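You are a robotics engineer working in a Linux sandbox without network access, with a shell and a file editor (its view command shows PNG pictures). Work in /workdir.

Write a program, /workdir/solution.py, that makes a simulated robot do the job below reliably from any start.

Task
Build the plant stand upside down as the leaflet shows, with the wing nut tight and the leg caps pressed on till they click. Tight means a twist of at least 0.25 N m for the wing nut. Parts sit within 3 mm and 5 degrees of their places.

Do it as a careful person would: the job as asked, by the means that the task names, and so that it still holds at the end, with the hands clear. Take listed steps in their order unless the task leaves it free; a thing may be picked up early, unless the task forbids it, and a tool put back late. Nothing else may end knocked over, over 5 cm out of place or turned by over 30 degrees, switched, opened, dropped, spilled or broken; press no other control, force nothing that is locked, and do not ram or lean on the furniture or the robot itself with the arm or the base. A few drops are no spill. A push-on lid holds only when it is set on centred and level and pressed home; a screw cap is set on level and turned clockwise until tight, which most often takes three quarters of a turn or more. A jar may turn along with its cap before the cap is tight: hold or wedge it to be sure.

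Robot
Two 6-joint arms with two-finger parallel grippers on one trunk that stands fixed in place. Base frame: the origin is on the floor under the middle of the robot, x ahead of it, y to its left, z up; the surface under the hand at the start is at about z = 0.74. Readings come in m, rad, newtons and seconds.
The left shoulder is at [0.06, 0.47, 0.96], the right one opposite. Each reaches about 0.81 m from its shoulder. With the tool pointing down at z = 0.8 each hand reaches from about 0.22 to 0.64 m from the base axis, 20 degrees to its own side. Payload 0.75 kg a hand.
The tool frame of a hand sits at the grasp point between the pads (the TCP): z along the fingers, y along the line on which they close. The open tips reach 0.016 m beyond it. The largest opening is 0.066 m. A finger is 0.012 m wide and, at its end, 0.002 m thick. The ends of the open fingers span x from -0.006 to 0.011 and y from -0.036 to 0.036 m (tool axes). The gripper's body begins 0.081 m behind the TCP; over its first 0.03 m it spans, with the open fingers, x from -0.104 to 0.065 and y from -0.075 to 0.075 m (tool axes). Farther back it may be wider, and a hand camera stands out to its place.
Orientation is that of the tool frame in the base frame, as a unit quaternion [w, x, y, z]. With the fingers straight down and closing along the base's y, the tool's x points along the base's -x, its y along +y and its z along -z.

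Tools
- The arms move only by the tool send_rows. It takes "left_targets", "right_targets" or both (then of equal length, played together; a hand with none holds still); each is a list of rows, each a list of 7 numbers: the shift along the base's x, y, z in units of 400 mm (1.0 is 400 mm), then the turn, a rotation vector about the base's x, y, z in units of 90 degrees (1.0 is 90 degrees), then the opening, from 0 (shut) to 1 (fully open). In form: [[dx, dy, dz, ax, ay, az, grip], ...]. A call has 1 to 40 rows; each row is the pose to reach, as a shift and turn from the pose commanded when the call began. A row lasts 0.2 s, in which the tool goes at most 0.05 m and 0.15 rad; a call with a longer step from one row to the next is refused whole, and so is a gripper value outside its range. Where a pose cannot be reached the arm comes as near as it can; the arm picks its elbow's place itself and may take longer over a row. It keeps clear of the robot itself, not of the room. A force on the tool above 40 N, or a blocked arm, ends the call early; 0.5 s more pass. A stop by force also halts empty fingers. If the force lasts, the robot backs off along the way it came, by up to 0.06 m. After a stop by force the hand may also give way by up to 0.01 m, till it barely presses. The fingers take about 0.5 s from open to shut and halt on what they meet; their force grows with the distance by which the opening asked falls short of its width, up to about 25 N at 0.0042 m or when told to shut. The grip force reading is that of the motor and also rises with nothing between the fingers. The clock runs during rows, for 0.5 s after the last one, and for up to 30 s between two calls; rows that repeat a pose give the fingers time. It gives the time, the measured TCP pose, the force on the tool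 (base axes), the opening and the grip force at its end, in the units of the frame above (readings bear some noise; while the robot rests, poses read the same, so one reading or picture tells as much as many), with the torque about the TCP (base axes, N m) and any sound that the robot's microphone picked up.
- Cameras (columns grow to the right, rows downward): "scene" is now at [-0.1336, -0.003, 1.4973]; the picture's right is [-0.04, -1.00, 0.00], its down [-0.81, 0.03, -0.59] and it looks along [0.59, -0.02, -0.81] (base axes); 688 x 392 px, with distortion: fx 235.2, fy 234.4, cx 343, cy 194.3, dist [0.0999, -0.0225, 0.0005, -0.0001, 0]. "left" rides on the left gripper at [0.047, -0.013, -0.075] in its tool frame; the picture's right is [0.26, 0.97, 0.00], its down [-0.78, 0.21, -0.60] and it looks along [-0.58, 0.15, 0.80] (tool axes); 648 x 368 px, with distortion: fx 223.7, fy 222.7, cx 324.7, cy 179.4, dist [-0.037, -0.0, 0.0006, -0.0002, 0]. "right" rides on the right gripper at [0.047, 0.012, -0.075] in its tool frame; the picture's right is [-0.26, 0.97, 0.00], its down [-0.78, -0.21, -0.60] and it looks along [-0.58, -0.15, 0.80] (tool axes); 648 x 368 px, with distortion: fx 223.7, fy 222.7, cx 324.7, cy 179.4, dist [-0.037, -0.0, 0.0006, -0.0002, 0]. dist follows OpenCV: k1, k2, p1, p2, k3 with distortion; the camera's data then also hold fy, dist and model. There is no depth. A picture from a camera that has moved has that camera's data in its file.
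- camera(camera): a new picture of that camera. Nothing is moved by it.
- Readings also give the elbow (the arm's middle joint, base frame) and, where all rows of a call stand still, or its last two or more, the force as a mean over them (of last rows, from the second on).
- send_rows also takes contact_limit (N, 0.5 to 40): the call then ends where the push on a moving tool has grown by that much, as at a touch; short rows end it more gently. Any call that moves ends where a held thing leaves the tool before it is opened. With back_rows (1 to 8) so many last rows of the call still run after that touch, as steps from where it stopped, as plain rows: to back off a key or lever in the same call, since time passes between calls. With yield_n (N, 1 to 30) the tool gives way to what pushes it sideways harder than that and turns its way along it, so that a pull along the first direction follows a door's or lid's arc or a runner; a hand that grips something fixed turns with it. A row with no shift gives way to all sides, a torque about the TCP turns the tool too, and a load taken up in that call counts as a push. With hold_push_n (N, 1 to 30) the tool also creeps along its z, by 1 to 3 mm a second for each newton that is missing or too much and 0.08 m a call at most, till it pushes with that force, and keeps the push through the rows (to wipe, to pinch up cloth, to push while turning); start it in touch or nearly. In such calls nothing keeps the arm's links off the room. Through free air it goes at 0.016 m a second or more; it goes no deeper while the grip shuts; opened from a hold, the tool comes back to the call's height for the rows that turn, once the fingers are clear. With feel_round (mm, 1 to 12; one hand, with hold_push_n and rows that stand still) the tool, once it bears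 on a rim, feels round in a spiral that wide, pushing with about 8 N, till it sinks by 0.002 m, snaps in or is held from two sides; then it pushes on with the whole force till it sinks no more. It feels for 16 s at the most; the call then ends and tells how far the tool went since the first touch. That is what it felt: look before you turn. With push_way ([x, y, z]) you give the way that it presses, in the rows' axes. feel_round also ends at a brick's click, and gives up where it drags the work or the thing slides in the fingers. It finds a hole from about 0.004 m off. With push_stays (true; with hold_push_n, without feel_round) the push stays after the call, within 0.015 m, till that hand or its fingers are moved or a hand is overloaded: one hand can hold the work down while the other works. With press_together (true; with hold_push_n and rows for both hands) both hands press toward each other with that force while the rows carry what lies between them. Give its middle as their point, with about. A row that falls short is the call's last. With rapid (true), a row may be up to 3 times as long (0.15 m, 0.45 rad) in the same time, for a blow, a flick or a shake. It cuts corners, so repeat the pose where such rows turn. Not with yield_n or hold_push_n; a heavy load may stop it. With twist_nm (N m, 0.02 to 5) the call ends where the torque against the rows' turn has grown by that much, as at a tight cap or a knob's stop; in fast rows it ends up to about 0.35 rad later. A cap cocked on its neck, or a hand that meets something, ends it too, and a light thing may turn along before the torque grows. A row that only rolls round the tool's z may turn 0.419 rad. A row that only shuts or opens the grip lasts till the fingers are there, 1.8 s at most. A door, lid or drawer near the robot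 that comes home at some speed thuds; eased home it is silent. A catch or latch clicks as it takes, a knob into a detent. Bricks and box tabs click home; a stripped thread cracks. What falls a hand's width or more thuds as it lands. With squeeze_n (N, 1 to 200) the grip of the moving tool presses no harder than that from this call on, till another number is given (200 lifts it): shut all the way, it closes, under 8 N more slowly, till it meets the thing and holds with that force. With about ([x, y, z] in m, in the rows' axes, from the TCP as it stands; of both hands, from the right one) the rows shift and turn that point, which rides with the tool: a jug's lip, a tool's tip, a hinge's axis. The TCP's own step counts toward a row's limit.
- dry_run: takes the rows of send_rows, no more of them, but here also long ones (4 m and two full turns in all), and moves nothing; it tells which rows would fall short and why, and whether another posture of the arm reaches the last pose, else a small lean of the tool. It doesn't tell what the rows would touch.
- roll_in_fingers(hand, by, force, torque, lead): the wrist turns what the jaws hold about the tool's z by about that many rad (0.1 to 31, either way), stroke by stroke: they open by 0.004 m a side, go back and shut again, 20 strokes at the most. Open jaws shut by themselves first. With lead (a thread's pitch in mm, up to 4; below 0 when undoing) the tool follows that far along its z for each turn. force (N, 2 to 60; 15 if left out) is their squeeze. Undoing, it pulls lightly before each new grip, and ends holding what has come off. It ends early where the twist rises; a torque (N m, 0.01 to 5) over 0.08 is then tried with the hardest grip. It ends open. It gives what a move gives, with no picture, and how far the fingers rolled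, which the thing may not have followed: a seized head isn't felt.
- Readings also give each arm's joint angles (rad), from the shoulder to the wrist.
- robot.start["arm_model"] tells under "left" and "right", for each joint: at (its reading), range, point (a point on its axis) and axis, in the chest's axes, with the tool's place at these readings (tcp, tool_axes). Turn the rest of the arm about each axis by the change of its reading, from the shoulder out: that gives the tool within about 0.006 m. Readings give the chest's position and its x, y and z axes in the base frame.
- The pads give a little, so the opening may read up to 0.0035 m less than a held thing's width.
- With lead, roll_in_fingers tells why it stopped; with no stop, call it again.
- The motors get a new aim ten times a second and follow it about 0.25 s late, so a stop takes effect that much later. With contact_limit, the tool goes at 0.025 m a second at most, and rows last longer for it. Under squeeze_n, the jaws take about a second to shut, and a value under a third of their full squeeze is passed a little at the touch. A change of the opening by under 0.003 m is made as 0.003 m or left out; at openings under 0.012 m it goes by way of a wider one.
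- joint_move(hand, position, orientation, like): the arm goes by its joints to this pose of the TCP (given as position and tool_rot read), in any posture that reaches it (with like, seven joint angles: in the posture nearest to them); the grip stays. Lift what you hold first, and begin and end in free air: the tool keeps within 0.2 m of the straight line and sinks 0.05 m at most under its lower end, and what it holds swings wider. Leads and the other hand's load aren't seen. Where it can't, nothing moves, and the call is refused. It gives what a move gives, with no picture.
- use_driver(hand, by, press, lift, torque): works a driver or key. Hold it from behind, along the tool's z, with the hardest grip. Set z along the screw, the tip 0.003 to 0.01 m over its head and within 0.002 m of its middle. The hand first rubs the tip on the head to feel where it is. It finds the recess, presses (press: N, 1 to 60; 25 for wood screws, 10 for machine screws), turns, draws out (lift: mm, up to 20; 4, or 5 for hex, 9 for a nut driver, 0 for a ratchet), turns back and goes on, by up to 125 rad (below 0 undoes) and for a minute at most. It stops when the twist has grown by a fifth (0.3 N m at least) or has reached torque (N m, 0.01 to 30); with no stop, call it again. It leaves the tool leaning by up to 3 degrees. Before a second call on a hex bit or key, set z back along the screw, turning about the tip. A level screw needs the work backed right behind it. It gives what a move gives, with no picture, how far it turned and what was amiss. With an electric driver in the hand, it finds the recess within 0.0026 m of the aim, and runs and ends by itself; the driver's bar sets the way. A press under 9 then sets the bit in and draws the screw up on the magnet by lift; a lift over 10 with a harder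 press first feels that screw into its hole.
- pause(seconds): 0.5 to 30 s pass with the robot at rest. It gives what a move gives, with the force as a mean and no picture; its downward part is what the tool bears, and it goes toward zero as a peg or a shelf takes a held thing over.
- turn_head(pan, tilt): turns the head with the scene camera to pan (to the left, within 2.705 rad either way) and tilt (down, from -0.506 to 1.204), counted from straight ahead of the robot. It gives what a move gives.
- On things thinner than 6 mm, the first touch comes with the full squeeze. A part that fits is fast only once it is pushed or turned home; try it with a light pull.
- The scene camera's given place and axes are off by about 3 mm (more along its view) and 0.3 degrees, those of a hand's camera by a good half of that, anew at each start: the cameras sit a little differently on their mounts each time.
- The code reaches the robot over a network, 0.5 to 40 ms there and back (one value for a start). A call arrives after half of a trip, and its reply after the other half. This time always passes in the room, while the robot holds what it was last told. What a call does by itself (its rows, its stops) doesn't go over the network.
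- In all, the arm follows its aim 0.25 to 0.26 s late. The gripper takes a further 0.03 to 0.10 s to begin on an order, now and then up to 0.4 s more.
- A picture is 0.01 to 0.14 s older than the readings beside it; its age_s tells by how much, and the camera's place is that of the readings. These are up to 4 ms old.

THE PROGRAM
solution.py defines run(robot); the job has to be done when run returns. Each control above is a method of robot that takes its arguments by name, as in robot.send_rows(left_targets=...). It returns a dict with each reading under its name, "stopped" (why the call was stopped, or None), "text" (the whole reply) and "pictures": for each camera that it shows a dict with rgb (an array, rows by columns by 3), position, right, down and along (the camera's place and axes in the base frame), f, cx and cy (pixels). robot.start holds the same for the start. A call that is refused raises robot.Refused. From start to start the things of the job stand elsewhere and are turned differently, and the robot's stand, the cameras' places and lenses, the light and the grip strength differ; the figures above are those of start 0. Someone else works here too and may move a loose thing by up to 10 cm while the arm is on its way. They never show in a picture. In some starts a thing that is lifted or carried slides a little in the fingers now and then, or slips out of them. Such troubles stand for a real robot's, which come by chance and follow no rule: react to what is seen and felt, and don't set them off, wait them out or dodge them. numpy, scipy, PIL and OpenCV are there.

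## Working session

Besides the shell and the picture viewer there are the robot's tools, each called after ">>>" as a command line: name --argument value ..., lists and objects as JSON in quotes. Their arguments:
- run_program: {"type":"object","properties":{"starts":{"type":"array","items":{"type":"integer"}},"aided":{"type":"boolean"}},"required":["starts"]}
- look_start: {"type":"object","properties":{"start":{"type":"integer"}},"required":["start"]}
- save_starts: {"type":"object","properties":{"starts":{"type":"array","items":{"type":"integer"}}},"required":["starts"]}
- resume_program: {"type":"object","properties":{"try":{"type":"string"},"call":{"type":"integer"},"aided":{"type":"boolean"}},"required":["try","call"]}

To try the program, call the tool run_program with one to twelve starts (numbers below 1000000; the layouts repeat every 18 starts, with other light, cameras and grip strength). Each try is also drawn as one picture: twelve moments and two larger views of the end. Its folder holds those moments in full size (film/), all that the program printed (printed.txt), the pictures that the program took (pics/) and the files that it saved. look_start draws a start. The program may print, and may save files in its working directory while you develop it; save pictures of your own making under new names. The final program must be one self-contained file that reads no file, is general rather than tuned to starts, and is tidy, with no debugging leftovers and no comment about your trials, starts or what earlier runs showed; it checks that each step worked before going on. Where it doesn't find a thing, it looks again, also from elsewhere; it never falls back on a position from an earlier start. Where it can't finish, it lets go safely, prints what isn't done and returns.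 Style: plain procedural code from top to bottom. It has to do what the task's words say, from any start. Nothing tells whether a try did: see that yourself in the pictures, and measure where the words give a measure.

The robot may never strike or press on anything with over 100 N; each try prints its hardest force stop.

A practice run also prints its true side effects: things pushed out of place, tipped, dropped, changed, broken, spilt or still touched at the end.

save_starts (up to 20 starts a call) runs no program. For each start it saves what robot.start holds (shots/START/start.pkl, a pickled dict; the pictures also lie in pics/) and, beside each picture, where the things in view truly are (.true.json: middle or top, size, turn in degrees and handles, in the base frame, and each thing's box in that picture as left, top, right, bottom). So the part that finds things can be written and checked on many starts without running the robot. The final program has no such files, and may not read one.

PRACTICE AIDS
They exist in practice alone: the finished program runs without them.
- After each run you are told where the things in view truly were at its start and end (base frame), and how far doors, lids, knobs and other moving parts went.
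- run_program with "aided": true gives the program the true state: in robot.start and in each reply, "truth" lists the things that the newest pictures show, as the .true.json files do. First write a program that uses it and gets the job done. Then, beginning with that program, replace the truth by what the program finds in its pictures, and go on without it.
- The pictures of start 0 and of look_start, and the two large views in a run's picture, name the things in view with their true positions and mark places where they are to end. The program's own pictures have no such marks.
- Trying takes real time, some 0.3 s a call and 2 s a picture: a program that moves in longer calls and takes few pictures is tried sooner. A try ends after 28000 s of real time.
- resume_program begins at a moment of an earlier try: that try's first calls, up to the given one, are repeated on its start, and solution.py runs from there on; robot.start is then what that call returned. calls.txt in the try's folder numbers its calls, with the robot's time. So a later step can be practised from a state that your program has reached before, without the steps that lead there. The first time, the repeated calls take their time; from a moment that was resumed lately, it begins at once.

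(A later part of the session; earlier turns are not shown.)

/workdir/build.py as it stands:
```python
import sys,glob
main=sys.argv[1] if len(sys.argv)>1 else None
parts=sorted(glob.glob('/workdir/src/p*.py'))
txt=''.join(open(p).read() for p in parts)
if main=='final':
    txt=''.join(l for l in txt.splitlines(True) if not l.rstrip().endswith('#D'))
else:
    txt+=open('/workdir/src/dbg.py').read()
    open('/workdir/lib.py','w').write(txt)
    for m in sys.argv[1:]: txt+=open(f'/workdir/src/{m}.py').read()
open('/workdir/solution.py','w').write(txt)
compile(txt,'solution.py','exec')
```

```bash
cd /workdir && cat v/m.py off.py src/dbg.py src/xrun.py rep.py; head -20 runs/033_start204/calls.txt | cut -c1-200; ls runs/033_start204/pics | head -40
```

```text
"""montage: python v/m.py RUN call call ...  (or a-b range)"""
import sys; sys.path.insert(0,'.')
from off import *
L=load(sys.argv[1]); C=[]
for a in sys.argv[2:]:
    if '-' in a: lo,hi=map(int,a.split('-')); C+=[e for e in L if lo<=e['call']+1<=hi]
    else: C.append(at(L,int(a)))
print([e['call']+1 for e in C]); C=C[:8]
ims=[cv2.resize(show(e,1,0.6),(648,368)) for e in C]
if len(ims)%2: ims.append(ims[0]*0)
cv2.imwrite('v/a.png',np.vstack([np.hstack(ims[k:k+2]) for k in range(0,len(ims),2)]))
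from lib import *
from mont import mont, loadpics
import glob, json
def load(run):
    run=glob.glob(f'runs/{run}*')[0]
    L=pickle.load(open(f'{run}/log.pkl','rb'))
    F=[f for f in sorted(glob.glob(f'{run}/pics/*.png'),key=lambda f:int(f.split('/')[-1].split('_')[0])) if not f.split('/')[-1].startswith('000_')]
    if len(F)!=len(L): print('count',len(F),len(L))
    for e,f in zip(L,F): e['file']=f
    return L
def at(L,call): return min(L,key=lambda e:abs(e['call']+1-call))
def restore(e):
    p=dict(e['picture']); p['rgb']=cv2.imread(e['file'])[...,::-1].copy()
    things=[dict(t,model=MODELS[t['kind']]) for t in e['things']]
    job=dict(things=things,fixtures=e['fixtures'],table=e['table'],built=e['built'],left=dict(load=None),right=dict(load=None),top=things[0])
    for kind,seat in e['built']: job['top']['model']=joined_model(job['top']['model'],placed_model(MODELS[kind],seat))
    if e['arm'] is None:
        v=make_view(p); v['rgb']=p['rgb']; return job,None,v
    arm=dict(e['arm']); job[arm['hand']]=arm
    if arm['load']: arm['load']=min([t for t in things if t['kind']==arm['load']['kind'] and t['pose'] is not None],key=lambda t:np.abs(t['pose']-arm['load']['pose']).sum())
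    v=make_view(p,tool_pose(arm)@arm['mount']); v['blind']=finger_mask(v,arm['mount'],arm['opening']); v['rgb']=p['rgb']; arm['lens']=make_view(p)
    return job,arm,v
def draw(v,items,s=2,gamma=0.7):
    im=cv2.resize((255*(v['rgb'][...,::-1]/255.)**gamma).astype(np.uint8),None,fx=s,fy=s,interpolation=cv2.INTER_CUBIC)
    for model,pose,others in items:
        P,uv,n=visible_edges(v,model,pose,others)
        if len(P)==0: continue
        o,st=nearest_edges(v,uv,n,1)
        for p,a,b in zip(uv,o,st):
            cv2.circle(im,(int((p[0]+.5)*s*16-8),int((p[1]+.5)*s*16-8)),14,(0,255,0) if abs(a)<1 and b>0.06 else (0,0,255),-1,cv2.LINE_AA,4)
    return im
def show(e,s=2,gamma=0.7,fit=True):
    """all known things as fitted"""
    job,arm,v=restore(e); back=inverse(v['pose']); items=[]
    for t in job['things']:
        if arm and arm['load'] is t:
            f=refine(v,t['model'],inverse(arm['mount'])@arm['hold'],trust(.003,.003,.003,.05,.05,.03))
            items.append((t['model'],f['pose'] if fit else inverse(arm['mount'])@arm['hold'],()))
        elif t['pose'] is not None:
            items.append((t['model'],back@(fit_resting(job,v,t,t['pose'])['pose'] if fit else t['pose']),neighbours(job,v,t)))
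    im=draw(v,items,s,gamma); cv2.putText(im,str(e['call']+1),(5,20),0,0.7,(0,255,255),2); return im
import pickle, time
LOG, LAGS, VERBOSE = [], [], False
TROUBLES, NOTES = [], [None]
def note(*a, **k):
    print(*a, **k, file=NOTES[0], flush=True)
def keep_state(job, step):
    if NOTES[0]:
        st = {k: v for k, v in job.items() if k != "robot"}
        st["things"] = [light(t) for t in job["things"]]; st["top"] = None
        for h in HANDS:
            a = job[h]
            st[h] = dict(a, lens={k: v for k, v in a["lens"].items() if k in ("focal", "centre", "dist")}, load=next((i for i, t in enumerate(job["things"]) if t is a["load"]), None))
        pickle.dump((step.__name__, st), open("state_%04d.pkl" % job["calls"], "wb"))
def revive(robot, st):
    job = dict(st, robot=robot)
    job["things"] = [dict(t, model=MODELS[t["kind"]]) for t in st["things"]]; job["top"] = job["things"][0]
    for kind, seat in job["built"]: job["top"]["model"] = joined_model(job["top"]["model"], placed_model(MODELS[kind], seat))
    for h in HANDS:
        job[h] = dict({"bumps": []}, **st[h]); job[h].update(load=None if st[h]["load"] is None else job["things"][st[h]["load"]], lens=dict(st[h]["lens"], blind=np.zeros((368, 648), bool)))
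    return job
def mm(x): return (np.array(x)*1000).round(1)
def light(t): return {k: v for k, v in t.items() if k != "model"}
def record(job, arm, picture):
    a = arm and {k: (light(v) if k == "load" and v else v) for k, v in arm.items() if k != "lens"}
    LOG.append(dict(n=len(LOG), call=job.get("calls"), hand=arm and arm["hand"], arm=a, things=[light(t) for t in job["things"]], built=list(job.get("built", [])),
                    table=job.get("table"), fixtures=job["fixtures"], picture={k: v for k, v in picture.items() if k != "rgb"}))
    job["calls"] = job.get("calls", -1) + 1
def save_log():
    pickle.dump(LOG, open("log.pkl", "wb")); pickle.dump(LAGS, open("lags.pkl", "wb"))
def truth_pose(t):
    R = about(2, np.radians(t['yaw'])); c = np.array(t['centre'], float); c[2] = t['foot_top_z'][0]
    if 'top' in t['name']: c[2] += 0.02
    if 'gold' in t['name']: c += R @ [-0.04, -0.04, 0]
    return frame(R, c)
KINDS = {'oak top': 'top', 'short gold leg': 'leg', 'clamp disc': 'disc', 'wing nut': 'nut', 'leg cap': 'cap'}
def truth_things(truth):
    out = []
    for t in truth:
        if t['name'] in KINDS:
            P = truth_pose(t)
            if not any(o['kind'] == KINDS[t['name']] and apart(o['pose'], P) < 0.003 for o in out):
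                out.append(dict(kind=KINDS[t['name']], pose=P, model=MODELS[KINDS[t['name']]]))
    return out
np.set_printoptions(precision=4, suppress=True, linewidth=200)

_run = run
def run(robot):
    NOTES[0] = open("notes.txt", "w")
    try:
        _run(robot)
    finally:
        save_log(); print(len(TROUBLES), "setbacks")
"""short report of a batch: python rep.py 022"""
import sys,glob,re
for d in sorted(glob.glob(f'runs/{sys.argv[1]}_start*'),key=lambda d:int(d.split('start')[1])):
    N=open(d+'/notes.txt').read().splitlines(); out=[]; step=''
    for l in N:
        if l.startswith('== ') or ' == ' in l: step=l.split('== ')[1].split()[0]
        if 'SETBACK' in l:
            t=re.sub(r'(the|commanded|pose|is now|measured one|stopped in row \d+ \(\w+ hand\):|\(the readings.*?\);)\s*','',l.split('SETBACK ')[1]); out.append(step.replace('fit_','')+': '+t[:70])
    print(d.split('start')[1],'|',' ; '.join(out[:int(sys.argv[2]) if len(sys.argv)>2 else 7]),'(%d)'%len(out))
1 0.8 s joint_move
2 1.5 s joint_move
3 2.6 s turn_head
4 7.7 s send_rows
5 12.8 s send_rows
6 12.9 s camera
7 20.9 s send_rows
8 20.9 s camera
9 29.8 s send_rows
10 30.5 s send_rows
11 30.5 s camera
12 36.0 s send_rows
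13 36.0 s camera
14 44.6 s send_rows
15 44.6 s camera
16 53.5 s send_rows
17 58.3 s send_rows
18 58.3 s camera
19 67.2 s send_rows
20 71.5 s send_rows
000_left.json
000_left.png
000_right.json
000_right.png
000_scene.json
000_scene.png
008_scene.json
008_scene.png
011_left.json
011_left.png
015_left.json
015_left.png
018_left.json
018_left.png
021_left.json
021_left.png
025_left.json
025_left.png
031_right.json
031_right.png
035_right.json
035_right.png
038_right.json
038_right.png
042_right.json
042_right.png
045_right.json
045_right.png
050_left.json
050_left.png
054_right.json
054_right.png
057_scene.json
057_scene.png
061_left.json
061_left.png
066_right.json
066_right.png
069_scene.json
069_scene.png
```

```bash
cd /workdir && ls runs/033_start204/pics/*.png | xargs -n1 basename | tr '\n' ' '; cat > v/pm.py <<'E'
"""plain montage: python v/pm.py RUN name ..."""
import sys,glob,cv2,numpy as np
d=glob.glob('runs/'+sys.argv[1]+'*')[0]; ims=[]
for a in sys.argv[2:]:
    f=glob.glob(f'{d}/pics/{int(a):03d}_*.png')[0]; im=cv2.imread(f); im=(255*(im/255.)**0.6).astype(np.uint8)
    im=cv2.resize(im,(648,368)); cv2.putText(im,f.split('/')[-1],(5,20),0,0.7,(0,255,255),2); ims.append(im)
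if len(ims)%2: ims.append(ims[0]*0)
cv2.imwrite('v/a.png',np.vstack([np.hstack(ims[k:k+2]) for k in range(0,len(ims),2)]))
E
python v/pm.py 033_start204 8 50 54 57 61 66
```

```text
000_left.png 000_right.png 000_scene.png 008_scene.png 011_left.png 015_left.png 018_left.png 021_left.png 025_left.png 031_right.png 035_right.png 038_right.png 042_right.png 045_right.png 050_left.png 054_right.png 057_scene.png 061_left.png 066_right.png 069_scene.png 073_left.png 078_right.png 081_scene.png 083_left.png 086_left.png 091_left.png 102_left.png 107_right.png 112_right.png 114_right.png 119_right.png 122_right.png 128_right.png 131_right.png 136_right.png 140_right.png 143_right.png 148_right.png 158_right.png 162_left.png 168_left.png 170_left.png 175_left.png 179_left.png 184_left.png 189_left.png 191_left.png 196_left.png 203_left.png 205_left.png 210_left.png 213_left.png 218_left.png 221_left.png 230_left.png 234_left.png 236_left.png 241_left.png 243_left.png 249_left.png 254_left.png 258_left.png 271_left.png 274_left.png 279_left.png 282_left.png 287_left.png 292_left.png 300_left.png 308_left.png 317_left.png 325_left.png 333_left.png 340_left.png 349_left.png 358_left.png 367_left.png 377_left.png 397_left.png 410_left.png 416_right.png 421_right.png 423_right.png 428_right.png 433_right.png 438_right.png 444_right.png 450_right.png 459_right.png 465_right.png 469_right.png 474_right.png 478_right.png 483_right.png 494_left.png 496_left.png 504_left.png 506_left.png 509_left.png 512_left.png 514_left.png 518_left.png 521_left.png 523_left.png 526_left.png 529_left.png 531_left.png 535_left.png 538_left.png 540_left.png 543_left.png 546_left.png 548_left.png 550_left.png 553_left.png 555_left.png 558_left.png 561_left.png 563_left.png 565_left.png 568_left.png 571_left.png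 574_left.png 576_left.png 578_left.png 580_left.png 583_left.png 585_left.png 588_left.png 592_left.png 594_left.png 596_left.png 598_left.png 601_left.png 603_left.png 605_left.png 608_left.png 610_left.png 613_left.png 615_left.png 617_left.png 620_left.png 623_left.png 625_left.png 628_left.png 630_left.png 633_left.png 636_left.png 638_left.png 640_left.png 643_left.png 645_left.png 648_left.png 651_left.png 653_left.png 655_left.png 658_left.png 662_left.png 664_left.png 666_left.png 668_left.png 670_left.png 672_left.png 674_left.png 676_left.png 679_left.png 682_left.png 685_left.png 688_left.png 690_left.png 692_left.png 694_left.png 697_left.png 700_left.png 703_left.png 706_left.png 708_left.png 710_left.png 712_left.png 714_left.png 718_left.png 720_left.png 722_left.png 724_left.png 727_left.png 729_left.png 732_left.png 735_left.png 738_left.png 741_left.png 744_left.png 746_left.png 749_left.png 751_left.png 754_left.png 756_left.png 759_left.png 761_left.png 763_left.png 765_left.png 767_left.png 769_left.png 773_left.png 775_left.png 777_left.png 779_left.png 781_left.png 783_left.png 786_left.png 789_left.png 791_left.png 793_left.png 795_left.png 797_left.png 799_left.png 801_left.png 803_left.png 806_left.png 809_left.png 811_left.png 814_left.png 816_left.png 819_left.png 822_left.png 824_left.png 
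```

View /workdir/v/a.png

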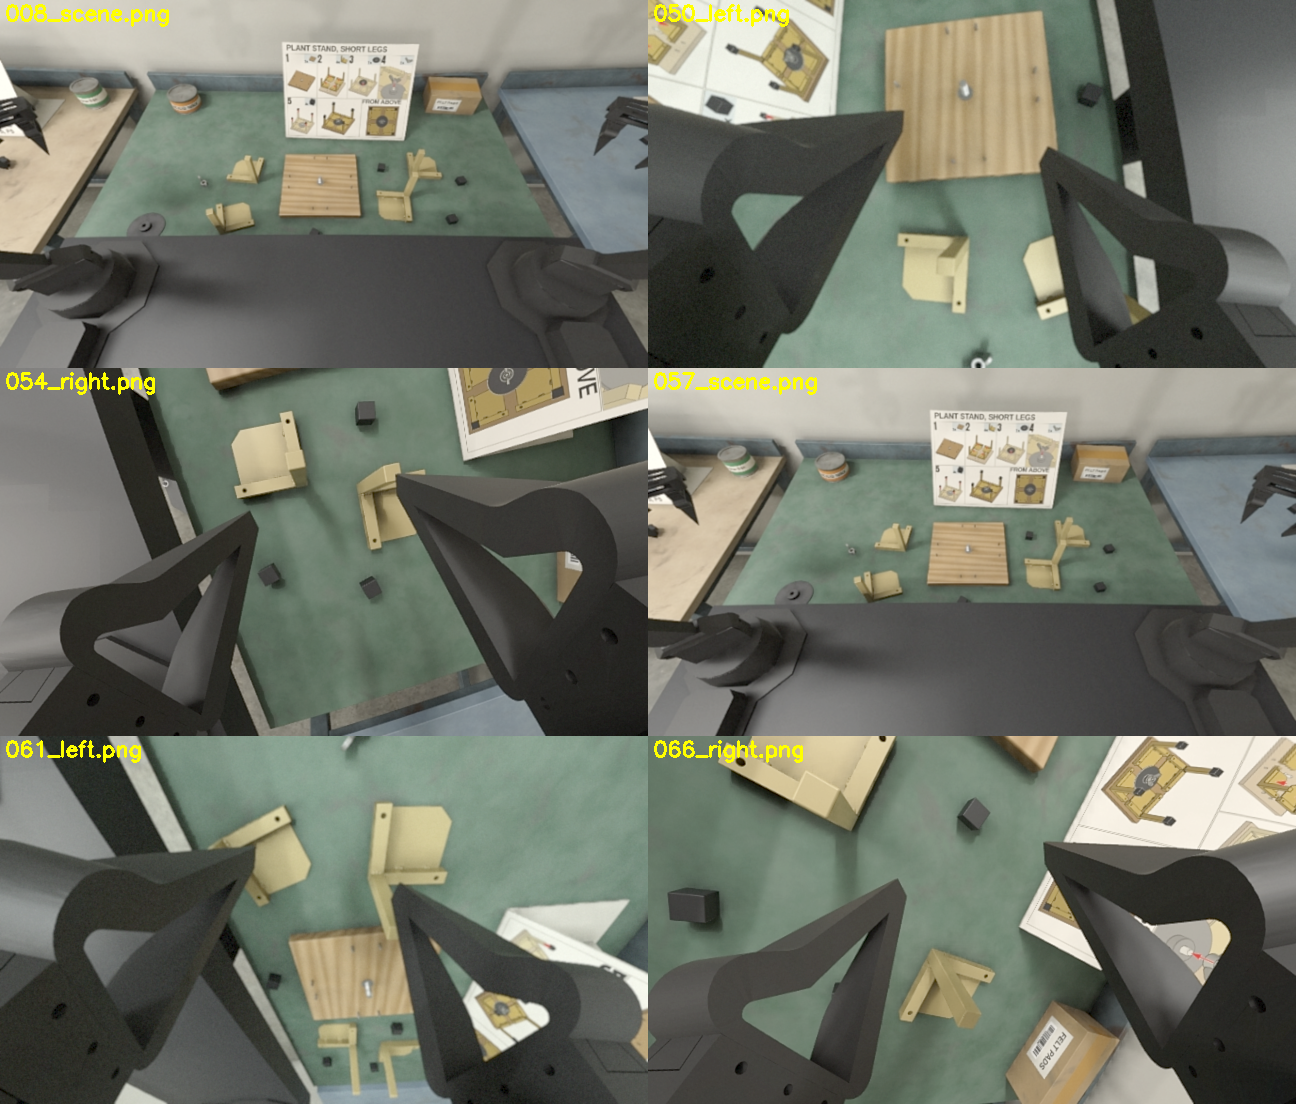

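```bash
cd /workdir && python v/pm.py 033_start204 73 78 81 83 86 91 102 107
```

```text
(no output)
```

View /workdir/v/a.png

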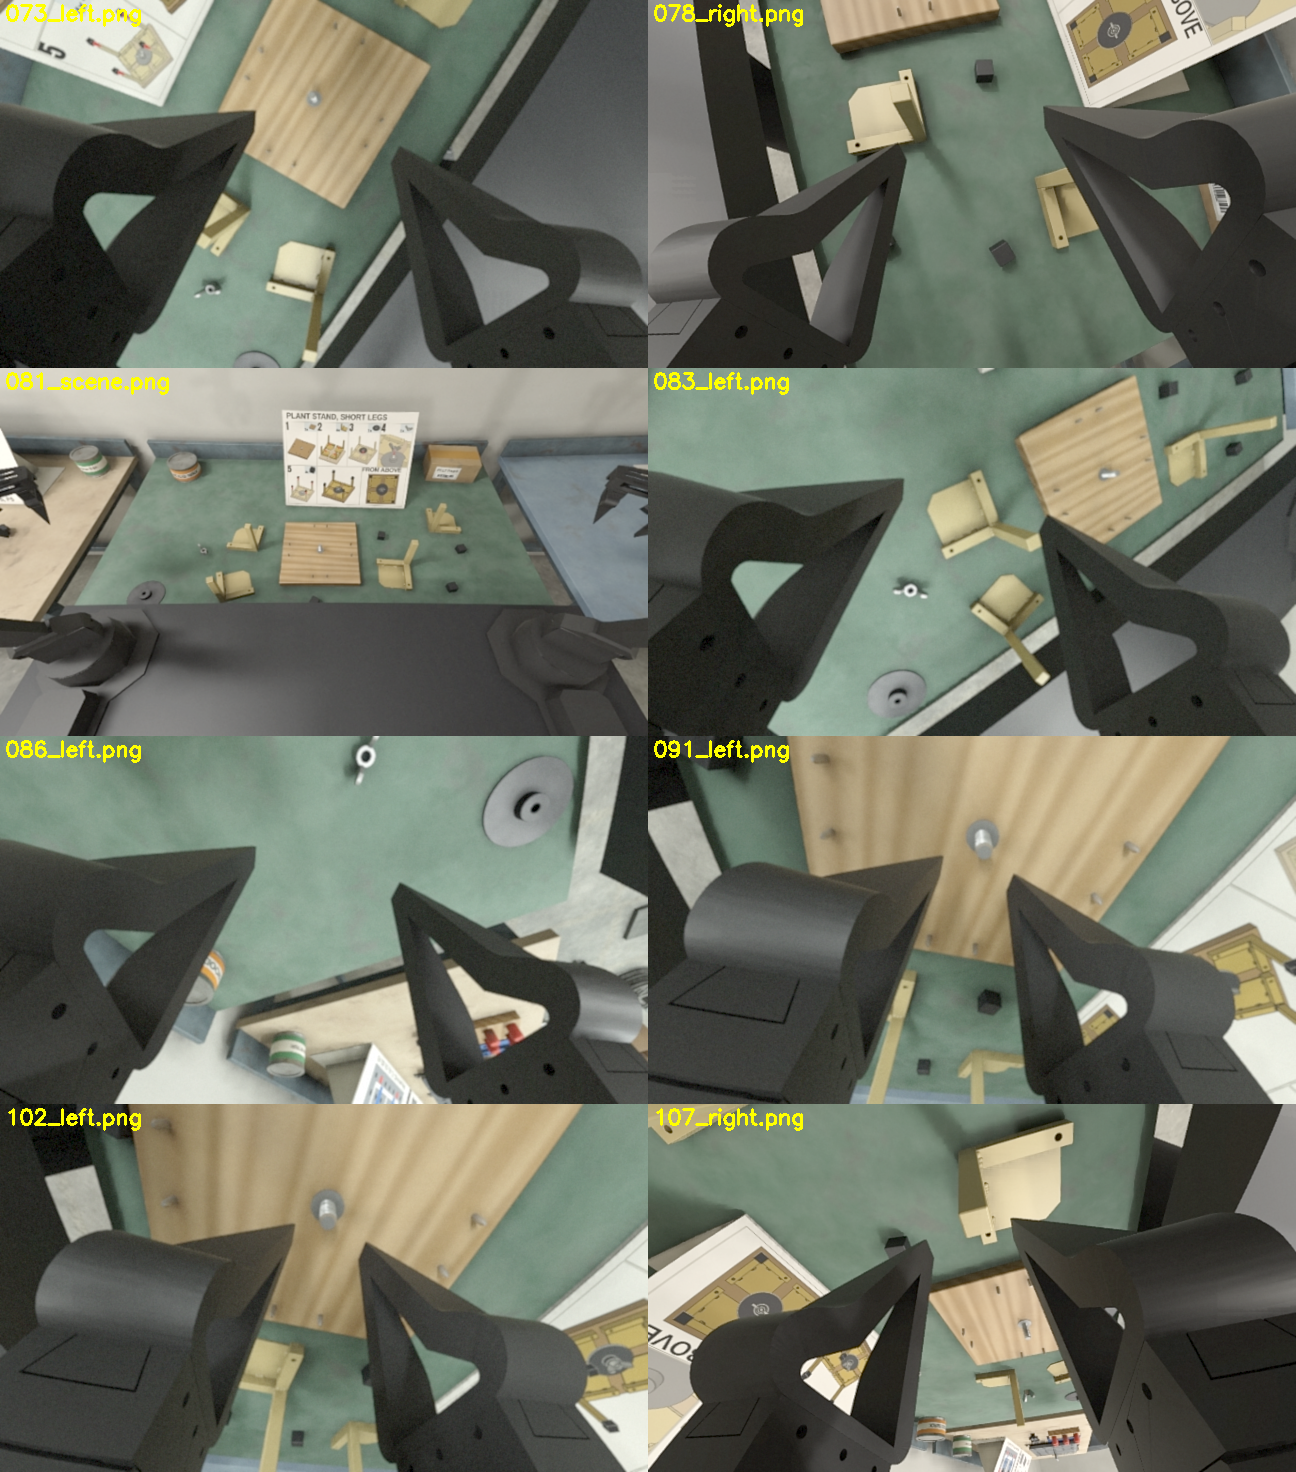

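```bash
cd /workdir && cp solution.py old/final_033.py && python build.py xrun && grep -n '#D' src/p*.py | cut -c1-170 | head -70
```

```text
src/p4_motion.py:27:        job[hand].update(force=np.array(reply.get(hand + "_mean force", reply[hand + "_ft_force"])), torque=np.array(reply[hand + "_wrist_torque"]), r
src/p4_motion.py:29:    job["calls"] = job.get("calls", -1) + 1  #D
src/p4_motion.py:30:    for line in reply["text"].split("\n"):  #D
src/p4_motion.py:31:        if not line.startswith(("time", "left_", "right_", "left joints", "right joints", "chest", "head", "stops so far")): note("TEXT", line)  #D
src/p4_motion.py:74:        note("REFUSED")  #D
src/p4_motion.py:115:        note("short", short)  #D
src/p4_motion.py:121:    LAGS.append((arm["hand"], arm["burden"][0], free, len(track), sides, short))  #D
src/p5_ways.py:101:    if best[0] < 0: note("tight way", hand, round(best[0], 2))  #D
src/p6_look.py:7:    record(job, arm, picture)  #D
src/p6_look.py:15:    record(job, None, picture)  #D
src/p6_look.py:24:    note("mount", round(fit["share"], 2))  #D
src/p6_look.py:128:        note("  calib", fit["count"], round(fit["share"], 2), end=" ")  #D
src/p6_look.py:133:            note(round(worst, 1), mm(arm["offsets"]))  #D
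src/p7_survey.py:166:    note("   patch", kind, point.round(3), fit["count"], round(fit["share"], 2), fit["count"] and stands_out(job, view, thing, pose)) if VERBOSE else
src/p7_survey.py:176:    note("  found", kind, pose[:3, 3].round(3), round(np.degrees(yaw_of(pose))), "tilt", round(tilt_of(pose), 2), fit["count"], round(fit["share"], 2
src/p7_survey.py:244:            note("  close look", target.round(3))  #D
src/p7_survey.py:292:    note("  see", thing["kind"], fit["count"], round(fit["share"], 2), mm(difference(thing["pose"], fit["pose"]))) if not convincing(fit) or VERBOSE 
src/p7_survey.py:322:            note("  watch", thing["kind"], round(bare_share(job, view, thing, thing["pose"]), 2), round(distance, 2), fit["count"], round(fit["share"
src/p7_survey.py:330:                note("  touch up", fit["count"], round(fit["share"], 2), mm(difference(thing["pose"], fit["pose"]))) if apart(thing["pose"], fit["pos
src/p8_handle.py:115:    note("  hold", kind, fit["count"], round(fit["share"], 2), mm(difference(camera @ arm["hold"], fit["pose"]))) if VERBOSE or fit["share"] < 0.7 or
src/p8_handle.py:148:    note(" took", arm["hand"], thing["kind"], thing["pose"][:3, 3].round(3), "lean", round(np.arccos(-tool_pose(arm)[2, 2]), 2), "op", arm["opening"]
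src/p8_handle.py:215:    note("  slid", round(done, 2), mm(behind), "steps", _, "lag", mm(lag), arm["force"])  #D
src/p8_handle.py:289:        note(" relocate", arm["hand"], kind, "to", plan[1][:3, 3].round(3))  #D
src/p8_handle.py:296:            note(" drag", arm["hand"], kind, "to", plan[1][:3, 3].round(3))  #D
src/p8_handle.py:391:    note("  mouth", round(hole, 1), np.round(sides, 1))  #D
src/p8_handle.py:408:    note("  felt", mm(widths))  #D
src/p8_handle.py:438:            note(" tip", arm["hand"], kind, round(tilt, 2), "to", plan[1][:3, 3].round(3))  #D
src/p9_build.py:36:            note("   option", j % 4, round(PITCHES[j // 4], 2), "torque", round(torque, 1), "sight", mm(error), round(costs[k, j], 2)) if VERBOSE else 
src/p9_build.py:63:        note("  align", look, mm(error)) if VERBOSE else 0  #D
src/p9_build.py:65:            note("  aligned", look, mm(error), "call", job["calls"])  #D
src/p9_build.py:87:    trace = []  #D
src/p9_build.py:91:        trace.append("%d:%.1f" % (push, 1000 * now))  #D
src/p9_build.py:93:    note("  sink", *trace)  #D
src/p9_build.py:105:        note("  in", mm(error))  #D
src/p9_build.py:117:    note(" bring", arm["hand"], kind, "cost", round(costs[:, grasp].min(), 2), "torque", round(gravity_torque(arm["hand"], backward(arm["hand"], goal)
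src/p9_build.py:134:    note(" inspect", kind, fit["count"], round(fit["share"], 2), mm(misfit(kind, stand @ seat, fit["pose"])), "call", job["calls"])  #D
src/p9_build.py:251:        note("site", way[-1][:2, 3], len(way), round(site_cost(job, way[-1], 0.012), 3), "now", round(site_cost(job, top["pose"], 0), 3), [thing["kind
src/p9_build.py:342:        note("  roll stopped", arm["opening"])  #D
src/p9_build.py:361:        note("  pull", mm(tool_pose(arm)[2, 3] - height), "op", arm["opening"])  #D
src/p9_build.py:383:        note("  nut", fit["count"], round(fit["share"], 2), mm((inverse(stand) @ view["pose"] @ fit["pose"])[:3, 3] - UP * NUT_SEAT), end=" ")  #D
src/p9_build.py:428:        note("q5", round(arm["joints"][5], 2), "op", arm["opening"], end=" ")  #D
src/p9_build.py:431:            note("%.2f/%.2f/%.1f" % (arm["joints"][5], arm["twist"], 1000 * arm["opening"]), end=" ") if arm["twist"] > 0.14 or height > 0.002 else 0 
src/p9_build.py:432:        note()  #D
src/p9_build.py:449:            note("  press", push, mm(place_of(tool_pose(arm), TIP)), arm["force"], job["heard"])  #D
src/p9_build.py:482:    note("  cap", mm(inspect(job, arm, cap, seat)))  #D
src/p9_build.py:526:    note("  below", fit["count"], round(fit["share"], 2), mm(difference(pose, fit["pose"])))  #D
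src/p9_build.py:550:        note("==", step.__name__, "call", job["calls"], "t", round(time.process_time())); keep_state(job, step)  #D
src/p9_build.py:557:            note("SETBACK", setback, "call", job["calls"]); TROUBLES.append("%s %d: %s" % (step.__name__, job["calls"], setback))  #D
src/p9_build.py:592:    job["calls"] += 1  #D
```

>>> run_program --starts '[204,216,217,218,219,220,221,222,223,224,225,226]'

```text
start 204: the program ran to its end; ended at 1208 s after 581 calls; force stops 0; side effects: none; picture: runs/034_start204/film.png
truly, at the start (base frame, m): oak top middle [0.39, 0.008, 0.764], turned -90.0 degrees; short gold leg middle [0.279, 0.255, 0.8], turned -73.0 degrees; short gold leg middle [0.468, -0.33, 0.8], turned -94.0 degrees; short gold leg middle [0.31, -0.211, 0.8], turned 86.0 degrees; short gold leg middle [0.451, 0.251, 0.8], turned -6.0 degrees; clamp disc middle [0.246, 0.493, 0.748], turned 127.0 degrees; leg cap middle [0.267, -0.369, 0.75], turned 103.0 degrees; leg cap middle [0.218, 0.023, 0.75], turned -28.0 degrees; leg cap middle [0.457, -0.192, 0.75], turned 78.0 degrees; leg cap middle [0.403, -0.431, 0.75], turned -77.0 degrees; wing nut middle [0.395, 0.372, 0.753], turned 44.0 degrees
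truly, at the end (base frame, m): oak top middle [0.341, -0.002, 0.764], turned -91.0 degrees; short gold leg middle [0.399, 0.054, 0.82], turned 179.0 degrees; short gold leg middle [0.284, -0.057, 0.82], turned -1.0 degrees; short gold leg middle [0.397, -0.06, 0.82], turned 89.0 degrees; short gold leg middle [0.286, 0.056, 0.82], turned -91.0 degrees; clamp disc middle [0.342, -0.002, 0.771], turned 97.0 degrees; leg cap middle [0.436, -0.101, 0.876], turned 89.0 degrees; leg cap middle [0.246, 0.097, 0.876], turned -91.0 degrees; leg cap middle [0.44, 0.093, 0.876], turned 179.0 degrees; leg cap middle [0.243, -0.096, 0.876], turned -1.0 degrees; wing nut middle [0.341, -0.002, 0.791], turned 156.0 degrees
The stand is built.
2 setbacks

start 216: the program ran to its end; ended at 1347 s after 686 calls; force stops 0; side effects: none; picture: runs/034_start216/film.png
truly, at the start (base frame, m): oak top middle [0.486, -0.124, 0.764], turned 17.0 degrees; short gold leg middle [0.348, 0.148, 0.8], turned -111.0 degrees; short gold leg middle [0.325, -0.562, 0.8], turned 140.0 degrees; short gold leg middle [0.499, -0.385, 0.8], turned -90.0 degrees; short gold leg middle [0.495, 0.159, 0.8], turned -159.0 degrees; clamp disc middle [0.326, 0.296, 0.748], turned 9.0 degrees; leg cap middle [0.295, -0.368, 0.75], turned -114.0 degrees; leg cap middle [0.266, -0.261, 0.75], turned -3.0 degrees; leg cap middle [0.315, -0.306, 0.75], turned 44.0 degrees; leg cap middle [0.626, -0.364, 0.75], turned 89.0 degrees; wing nut middle [0.502, 0.375, 0.753], turned -33.0 degrees
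truly, at the end (base frame, m): oak top middle [0.346, -0.012, 0.764], turned 3.0 degrees; short gold leg middle [0.402, 0.047, 0.82], turned -177.0 degrees; short gold leg middle [0.407, -0.066, 0.82], turned 93.0 degrees; short gold leg middle [0.292, -0.071, 0.82], turned 2.0 degrees; short gold leg middle [0.287, 0.043, 0.82], turned -88.0 degrees; clamp disc middle [0.346, -0.011, 0.771], turned -34.0 degrees; leg cap middle [0.448, -0.104, 0.876], turned -178.0 degrees; leg cap middle [0.246, 0.081, 0.876], turned 3.0 degrees; leg cap middle [0.44, 0.089, 0.876], turned 93.0 degrees; leg cap middle [0.254, -0.113, 0.876], turned -87.0 degrees; wing nut middle [0.346, -0.012, 0.791], turned 150.0 degrees; stop pin middle [0.32, 0.89, 0.77], turned -90.0 degrees; stop pin middle [0.37, 0.89, 0.77], turned -90.0 degrees; stop pin middle [0.42, 0.89, 0.77], turned -90.0 degrees; stop pin middle [0.32, 0.94, 0.77], turned -90.0 degrees; pin holder middle [0.37, 0.915, 0.751], turned -90.0 degrees
The stand is built.
0 setbacks

start 217: the program ran to its end; ended at 1345 s after 685 calls; force stops 0; side effects: none; picture: runs/034_start217/film.png
truly, at the start (base frame, m): oak top middle [0.465, -0.134, 0.764], turned 177.0 degrees; short gold leg middle [0.388, 0.083, 0.8], turned -83.0 degrees; short gold leg middle [0.398, -0.399, 0.8], turned -109.0 degrees; short gold leg middle [0.479, -0.608, 0.8], turned -116.0 degrees; short gold leg middle [0.588, 0.099, 0.8], turned -42.0 degrees; clamp disc middle [0.531, 0.287, 0.748], turned 69.0 degrees; leg cap middle [0.38, -0.495, 0.75], turned -80.0 degrees; leg cap middle [0.539, -0.321, 0.75], turned -76.0 degrees; leg cap middle [0.337, -0.554, 0.75], turned -172.0 degrees; leg cap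 middle [0.549, -0.405, 0.75], turned -96.0 degrees; wing nut middle [0.375, 0.218, 0.753], turned 81.0 degrees; leaflet middle [0.794, -0.037, 0.873], turned -95.0 degrees
truly, at the end (base frame, m): oak top middle [0.363, 0.007, 0.764], turned 178.0 degrees; short gold leg middle [0.422, 0.061, 0.82], turned 178.0 degrees; short gold leg middle [0.418, -0.053, 0.82], turned 88.0 degrees; short gold leg middle [0.304, -0.048, 0.82], turned -2.0 degrees; short gold leg middle [0.309, 0.065, 0.82], turned -92.0 degrees; clamp disc middle [0.363, 0.007, 0.771], turned 42.0 degrees; leg cap middle [0.262, -0.086, 0.876], turned -2.0 degrees; leg cap middle [0.27, 0.107, 0.876], turned -92.0 degrees; leg cap middle [0.457, -0.094, 0.876], turned 178.0 degrees; leg cap middle [0.464, 0.1, 0.876], turned -2.0 degrees; wing nut middle [0.363, 0.007, 0.791], turned -21.0 degrees; stop pin middle [0.37, 0.84, 0.77], turned -90.0 degrees; stop pin middle [0.42, 0.84, 0.77], turned -90.0 degrees; stop pin middle [0.37, 0.89, 0.77], turned -90.0 degrees; stop pin middle [0.47, 0.84, 0.77], turned -90.0 degrees; pin holder middle [0.42, 0.865, 0.751], turned -90.0 degrees
The stand is built.
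0 setbacks

start 218: the program ran to its end; ended at 1358 s after 704 calls; force stops 0; side effects: none; picture: runs/034_start218/film.png
truly, at the start (base frame, m): oak top middle [0.533, -0.041, 0.764], turned -87.0 degrees; short gold leg middle [0.468, 0.184, 0.8], turned -40.0 degrees; short gold leg middle [0.6, -0.415, 0.8], turned -84.0 degrees; short gold leg middle [0.495, -0.232, 0.8], turned -86.0 degrees; short gold leg middle [0.659, 0.263, 0.8], turned 30.0 degrees; clamp disc middle [0.471, 0.399, 0.748], turned -49.0 degrees; leg cap middle [0.531, -0.554, 0.75], turned 26.0 degrees; leg cap middle [0.408, -0.386, 0.75], turned -124.0 degrees; leg cap middle [0.375, -0.237, 0.75], turned -146.0 degrees; leg cap middle [0.594, -0.201, 0.75], turned 165.0 degrees; wing nut middle [0.642, 0.449, 0.753], turned 118.0 degrees
truly, at the end (base frame, m): oak top middle [0.404, -0.001, 0.764], turned -91.0 degrees; short gold leg middle [0.349, 0.057, 0.82], turned -91.0 degrees; short gold leg middle [0.346, -0.056, 0.82], turned -1.0 degrees; short gold leg middle [0.46, -0.059, 0.82], turned 89.0 degrees; short gold leg middle [0.462, 0.055, 0.82], turned 179.0 degrees; clamp disc middle [0.404, 0.0, 0.771], turned 18.0 degrees; leg cap middle [0.305, -0.095, 0.876], turned 89.0 degrees; leg cap middle [0.499, -0.1, 0.876], turned 179.0 degrees; leg cap middle [0.503, 0.094, 0.876], turned -91.0 degrees; leg cap middle [0.31, 0.098, 0.876], turned 179.0 degrees; wing nut middle [0.404, -0.001, 0.791], turned -45.0 degrees; stop pin middle [0.42, 0.94, 0.77], turned -90.0 degrees
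The stand is built.
2 setbacks

start 219: the program ran to its end; ended at 1519 s after 741 calls; force stops 0; side effects: none; picture: runs/034_start219/film.png
truly, at the start (base frame, m): oak top middle [0.479, -0.057, 0.764], turned -9.0 degrees; short gold leg middle [0.395, 0.19, 0.8], turned -162.0 degrees; short gold leg middle [0.411, -0.323, 0.8], turned 91.0 degrees; short gold leg middle [0.612, -0.35, 0.8], turned 96.0 degrees; short gold leg middle [0.544, 0.24, 0.8], turned -74.0 degrees; clamp disc middle [0.365, 0.326, 0.748], turned -5.0 degrees; leg cap middle [0.552, -0.472, 0.75], turned -105.0 degrees; leg cap middle [0.568, -0.241, 0.75], turned -141.0 degrees; leg cap middle [0.39, -0.445, 0.75], turned 80.0 degrees; leg cap middle [0.439, -0.404, 0.75], turned -156.0 degrees; wing nut middle [0.717, 0.328, 0.753], turned -14.0 degrees
truly, at the end (base frame, m): oak top middle [0.387, 0.031, 0.764], turned -9.0 degrees; short gold leg middle [0.453, 0.077, 0.82], turned 171.0 degrees; short gold leg middle [0.434, -0.034, 0.82], turned 81.0 degrees; short gold leg middle [0.321, -0.017, 0.82], turned -9.0 degrees; short gold leg middle [0.34, 0.096, 0.82], turned -99.0 degrees; clamp disc middle [0.387, 0.031, 0.771], turned -38.0 degrees; leg cap middle [0.275, -0.05, 0.876], turned -9.0 degrees; leg cap middle [0.499, 0.11, 0.876], turned 81.0 degrees; leg cap middle [0.467, -0.08, 0.876], turned 171.0 degrees; leg cap middle [0.307, 0.141, 0.876], turned -100.0 degrees; wing nut middle [0.387, 0.031, 0.791], turned 179.0 degrees; stop pin middle [0.37, 0.89, 0.77], turned -90.0 degrees; stop pin middle [0.42, 0.89, 0.77], turned -90.0 degrees; stop pin middle [0.47, 0.89, 0.77], turned -90.0 degrees; stop pin middle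 [0.37, 0.94, 0.77], turned -90.0 degrees; pin holder middle [0.42, 0.915, 0.751], turned -90.0 degrees
The stand is built.
4 setbacks

start 220: the program ran to its end; ended at 1417 s after 708 calls; force stops 0; side effects: none; picture: runs/034_start220/film.png
truly, at the start (base frame, m): oak top middle [0.472, -0.12, 0.764], turned -176.0 degrees; short gold leg middle [0.452, 0.123, 0.8], turned 69.0 degrees; short gold leg middle [0.379, -0.534, 0.8], turned -146.0 degrees; short gold leg middle [0.459, -0.352, 0.8], turned 9.0 degrees; short gold leg middle [0.606, 0.108, 0.8], turned -51.0 degrees; clamp disc middle [0.446, 0.305, 0.748], turned 112.0 degrees; leg cap middle [0.561, -0.356, 0.75], turned -160.0 degrees; leg cap middle [0.314, -0.207, 0.75], turned -95.0 degrees; leg cap middle [0.545, -0.469, 0.75], turned -144.0 degrees; leg cap middle [0.315, -0.061, 0.75], turned -174.0 degrees; wing nut middle [0.601, 0.28, 0.753], turned -119.0 degrees; leaflet middle [0.799, -0.202, 0.873], turned -96.0 degrees
truly, at the end (base frame, m): oak top middle [0.369, -0.015, 0.764], turned -175.0 degrees; short gold leg middle [0.422, 0.047, 0.82], turned -175.0 degrees; short gold leg middle [0.43, -0.068, 0.82], turned 95.0 degrees; short gold leg middle [0.317, -0.076, 0.82], turned 5.0 degrees; short gold leg middle [0.308, 0.036, 0.82], turned -85.0 degrees; clamp disc middle [0.369, -0.015, 0.771], turned 72.0 degrees; leg cap middle [0.28, -0.119, 0.876], turned -86.0 degrees; leg cap middle [0.458, 0.09, 0.876], turned -85.0 degrees; leg cap middle [0.473, -0.105, 0.876], turned -176.0 degrees; leg cap middle [0.265, 0.073, 0.876], turned -175.0 degrees; wing nut middle [0.369, -0.015, 0.791], turned -45.0 degrees; stop pin middle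 [0.37, 0.89, 0.77], turned -90.0 degrees; stop pin middle [0.42, 0.89, 0.77], turned -90.0 degrees; stop pin middle [0.47, 0.89, 0.77], turned -90.0 degrees; stop pin middle [0.37, 0.94, 0.77], turned -90.0 degrees; pin holder middle [0.42, 0.915, 0.751], turned -90.0 degrees
The stand is built.
1 setbacks

start 221: the program ran to its end; ended at 1429 s after 717 calls; force stops 0; side effects: none; picture: runs/034_start221/film.png
truly, at the start (base frame, m): oak top middle [0.41, 0.075, 0.764], turned -90.0 degrees; short gold leg middle [0.34, 0.26, 0.8], turned -87.0 degrees; short gold leg middle [0.335, -0.165, 0.8], turned -16.0 degrees; short gold leg middle [0.491, -0.155, 0.8], turned 92.0 degrees; short gold leg middle [0.515, 0.294, 0.8], turned 113.0 degrees; clamp disc middle [0.365, 0.561, 0.748], turned -106.0 degrees; leg cap middle [0.558, -0.327, 0.75], turned 116.0 degrees; leg cap middle [0.37, -0.303, 0.75], turned 82.0 degrees; leg cap middle [0.33, -0.259, 0.75], turned -170.0 degrees; leg cap middle [0.315, -0.394, 0.75], turned 27.0 degrees; wing nut middle [0.247, 0.464, 0.753], turned -98.0 degrees; leaflet middle [0.703, 0.037, 0.873], turned -91.0 degrees
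truly, at the end (base frame, m): oak top middle [0.342, 0.001, 0.764], turned -91.0 degrees; short gold leg middle [0.4, 0.058, 0.82], turned 180.0 degrees; short gold leg middle [0.284, -0.056, 0.82], turned -1.0 degrees; short gold leg middle [0.397, -0.057, 0.82], turned 89.0 degrees; short gold leg middle [0.285, 0.059, 0.82], turned -91.0 degrees; clamp disc middle [0.341, 0.001, 0.771], turned 163.0 degrees; leg cap middle [0.243, -0.095, 0.876], turned 180.0 degrees; leg cap middle [0.44, 0.098, 0.876], turned 179.0 degrees; leg cap middle [0.246, 0.1, 0.876], turned 179.0 degrees; leg cap middle [0.437, -0.098, 0.876], turned -1.0 degrees; wing nut middle [0.342, 0.001, 0.791], turned 111.0 degrees
The stand is built.
0 setbacks

start 222: the program ran to its end; ended at 1204 s after 608 calls; force stops 0; side effects: none; picture: runs/034_start222/film.png
truly, at the start (base frame, m): oak top middle [0.39, 0.008, 0.764], turned -90.0 degrees; short gold leg middle [0.279, 0.255, 0.8], turned -73.0 degrees; short gold leg middle [0.468, -0.33, 0.8], turned -94.0 degrees; short gold leg middle [0.31, -0.211, 0.8], turned 86.0 degrees; short gold leg middle [0.451, 0.251, 0.8], turned -6.0 degrees; clamp disc middle [0.246, 0.493, 0.748], turned 127.0 degrees; leg cap middle [0.267, -0.369, 0.75], turned 103.0 degrees; leg cap middle [0.218, 0.023, 0.75], turned -28.0 degrees; leg cap middle [0.457, -0.192, 0.75], turned 78.0 degrees; leg cap middle [0.403, -0.431, 0.75], turned -77.0 degrees; wing nut middle [0.395, 0.372, 0.753], turned 44.0 degrees; leaflet middle [0.691, -0.081, 0.873], turned -92.0 degrees
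truly, at the end (base frame, m): oak top middle [0.341, -0.001, 0.764], turned -91.0 degrees; short gold leg middle [0.399, 0.055, 0.82], turned 179.0 degrees; short gold leg middle [0.282, -0.057, 0.82], turned -1.0 degrees; short gold leg middle [0.396, -0.06, 0.82], turned 89.0 degrees; short gold leg middle [0.285, 0.058, 0.82], turned -91.0 degrees; clamp disc middle [0.34, 0.0, 0.771], turned 92.0 degrees; leg cap middle [0.435, -0.1, 0.876], turned 89.0 degrees; leg cap middle [0.439, 0.094, 0.876], turned -2.0 degrees; leg cap middle [0.245, 0.099, 0.876], turned 88.0 degrees; leg cap middle [0.242, -0.097, 0.876], turned -1.0 degrees; wing nut middle [0.341, -0.001, 0.791], turned 160.0 degrees
The stand is built.
1 setbacks

start 223: the program ran to its end; ended at 786 s after 366 calls; force stops 0; side effects: none; picture: runs/034_start223/film.png
truly, at the start (base frame, m): oak top middle [0.449, 0.046, 0.764], turned -35.0 degrees; short gold leg middle [0.322, 0.329, 0.8], turned -180.0 degrees; short gold leg middle [0.437, -0.227, 0.8], turned 112.0 degrees; short gold leg middle [0.595, -0.377, 0.8], turned -133.0 degrees; short gold leg middle [0.589, 0.457, 0.8], turned 48.0 degrees; clamp disc middle [0.368, 0.46, 0.748], turned 174.0 degrees; leg cap middle [0.532, -0.163, 0.75], turned 40.0 degrees; leg cap middle [0.632, -0.171, 0.75], turned 24.0 degrees; leg cap middle [0.289, -0.492, 0.75], turned -129.0 degrees; leg cap middle [0.55, -0.277, 0.75], turned -20.0 degrees; wing nut middle [0.489, 0.246, 0.753], turned -7.0 degrees
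truly, at the end (base frame, m): oak top middle [0.35, -0.002, 0.764], turned -24.0 degrees; short gold leg middle [0.322, 0.329, 0.8], turned -180.0 degrees; short gold leg middle [0.437, -0.227, 0.8], turned 112.0 degrees; short gold leg middle [0.595, -0.377, 0.8], turned -133.0 degrees; short gold leg middle [0.589, 0.457, 0.8], turned 48.0 degrees; clamp disc middle [0.368, 0.46, 0.748], turned 174.0 degrees; leg cap middle [0.532, -0.163, 0.75], turned 40.0 degrees; leg cap middle [0.632, -0.171, 0.75], turned 24.0 degrees; leg cap middle [0.289, -0.492, 0.75], turned -129.0 degrees; leg cap middle [0.55, -0.277, 0.75], turned -20.0 degrees; wing nut middle [0.489, 0.246, 0.753], turned -7.0 degrees
Stopped, because the top is not where it was. Not done: placing the top, gathering the parts, sharing out the caps, leg 1, leg 2, leg 3, leg 4, the disc, the wing nut, cap 1, cap 2, cap 3, cap 4.
8 setbacks

start 224: the program ran to its end; ended at 1190 s after 603 calls; force stops 0; side effects: none; picture: runs/034_start224/film.png
truly, at the start (base frame, m): oak top middle [0.4, 0.032, 0.764], turned -86.0 degrees; short gold leg middle [0.37, 0.254, 0.8], turned 33.0 degrees; short gold leg middle [0.414, -0.216, 0.8], turned -101.0 degrees; short gold leg middle [0.572, -0.235, 0.8], turned 123.0 degrees; short gold leg middle [0.528, 0.258, 0.8], turned -126.0 degrees; clamp disc middle [0.377, 0.47, 0.748], turned -121.0 degrees; leg cap middle [0.301, -0.179, 0.75], turned 169.0 degrees; leg cap middle [0.328, -0.321, 0.75], turned -158.0 degrees; leg cap middle [0.423, -0.348, 0.75], turned 67.0 degrees; leg cap middle [0.302, -0.46, 0.75], turned -63.0 degrees; wing nut middle [0.509, 0.378, 0.753], turned -30.0 degrees
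truly, at the end (base frame, m): oak top middle [0.356, -0.014, 0.764], turned -86.0 degrees; short gold leg middle [0.41, 0.047, 0.82], turned -176.0 degrees; short gold leg middle [0.418, -0.066, 0.82], turned 94.0 degrees; short gold leg middle [0.304, -0.074, 0.82], turned 4.0 degrees; short gold leg middle [0.296, 0.039, 0.82], turned -86.0 degrees; clamp disc middle [0.356, -0.013, 0.771], turned 175.0 degrees; leg cap middle [0.447, 0.09, 0.876], turned -176.0 degrees; leg cap middle [0.253, 0.076, 0.876], turned -86.0 degrees; leg cap middle [0.267, -0.117, 0.876], turned -176.0 degrees; leg cap middle [0.46, -0.103, 0.876], turned -86.0 degrees; wing nut middle [0.356, -0.014, 0.791], turned 133.0 degrees
The stand is built.
0 setbacks

start 225: the program ran to its end; ended at 1436 s after 746 calls; force stops 0; side effects: none; picture: runs/034_start225/film.png
truly, at the start (base frame, m): oak top middle [0.451, -0.098, 0.764], turned -94.0 degrees; short gold leg middle [0.328, 0.13, 0.8], turned -148.0 degrees; short gold leg middle [0.313, -0.325, 0.8], turned -144.0 degrees; short gold leg middle [0.518, -0.378, 0.8], turned 164.0 degrees; short gold leg middle [0.511, 0.128, 0.8], turned 11.0 degrees; clamp disc middle [0.337, 0.39, 0.748], turned -99.0 degrees; leg cap middle [0.398, -0.435, 0.75], turned 133.0 degrees; leg cap middle [0.46, -0.506, 0.75], turned 82.0 degrees; leg cap middle [0.417, -0.372, 0.75], turned -78.0 degrees; leg cap middle [0.28, -0.485, 0.75], turned -58.0 degrees; wing nut middle [0.516, 0.228, 0.753], turned 117.0 degrees; leaflet middle [0.721, -0.117, 0.873], turned -93.0 degrees
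truly, at the end (base frame, m): oak top middle [0.365, 0.032, 0.764], turned -102.0 degrees; short gold leg middle [0.432, 0.076, 0.82], turned 168.0 degrees; short gold leg middle [0.409, -0.035, 0.82], turned 79.0 degrees; short gold leg middle [0.298, -0.012, 0.82], turned -12.0 degrees; short gold leg middle [0.32, 0.1, 0.82], turned -102.0 degrees; clamp disc middle [0.366, 0.032, 0.771], turned -118.0 degrees; leg cap middle [0.289, 0.148, 0.876], turned 168.0 degrees; leg cap middle [0.25, -0.043, 0.876], turned 169.0 degrees; leg cap middle [0.479, 0.107, 0.876], turned -12.0 degrees; leg cap middle [0.44, -0.082, 0.876], turned -11.0 degrees; wing nut middle [0.365, 0.032, 0.791], turned -90.0 degrees; stop pin middle [0.27, 0.89, 0.77], turned -90.0 degrees; stop pin middle [0.32, 0.89, 0.77], turned -90.0 degrees; stop pin middle [0.37, 0.89, 0.77], turned -90.0 degrees; pin holder middle [0.32, 0.915, 0.751], turned -90.0 degrees; stop pin middle [0.27, 0.94, 0.77], turned -90.0 degrees
The stand is built.
1 setbacks

start 226: the program ran to its end; ended at 1385 s after 734 calls; force stops 0; side effects: none; picture: runs/034_start226/film.png
truly, at the start (base frame, m): oak top middle [0.474, -0.06, 0.764], turned 77.0 degrees; short gold leg middle [0.39, 0.202, 0.8], turned -91.0 degrees; short gold leg middle [0.429, -0.307, 0.8], turned 20.0 degrees; short gold leg middle [0.689, -0.444, 0.8], turned -111.0 degrees; short gold leg middle [0.688, 0.243, 0.8], turned -127.0 degrees; clamp disc middle [0.518, 0.368, 0.748], turned -136.0 degrees; leg cap middle [0.559, -0.284, 0.75], turned 70.0 degrees; leg cap middle [0.503, -0.483, 0.75], turned 176.0 degrees; leg cap middle [0.619, -0.249, 0.75], turned 94.0 degrees; leg cap middle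 [0.369, -0.44, 0.75], turned -63.0 degrees; wing nut middle [0.545, 0.256, 0.753], turned -111.0 degrees
truly, at the end (base frame, m): oak top middle [0.389, 0.035, 0.764], turned 79.0 degrees; short gold leg middle [0.456, 0.081, 0.82], turned 169.0 degrees; short gold leg middle [0.435, -0.031, 0.82], turned 79.0 degrees; short gold leg middle [0.322, -0.011, 0.82], turned -11.0 degrees; short gold leg middle [0.343, 0.102, 0.82], turned -101.0 degrees; clamp disc middle [0.39, 0.035, 0.771], turned 168.0 degrees; leg cap middle [0.311, 0.149, 0.876], turned 169.0 degrees; leg cap middle [0.275, -0.043, 0.876], turned -101.0 degrees; leg cap middle [0.503, 0.113, 0.876], turned 169.0 degrees; leg cap middle [0.467, -0.078, 0.876], turned -10.0 degrees; wing nut middle [0.389, 0.035, 0.791], turned 157.0 degrees; stop pin middle [0.37, 0.89, 0.77], turned -90.0 degrees; stop pin middle [0.42, 0.89, 0.77], turned -90.0 degrees; stop pin middle [0.47, 0.89, 0.77], turned -90.0 degrees; stop pin middle [0.37, 0.94, 0.77], turned -90.0 degrees; pin holder middle [0.42, 0.915, 0.751], turned -90.0 degrees
The stand is built.
1 setbacks
```

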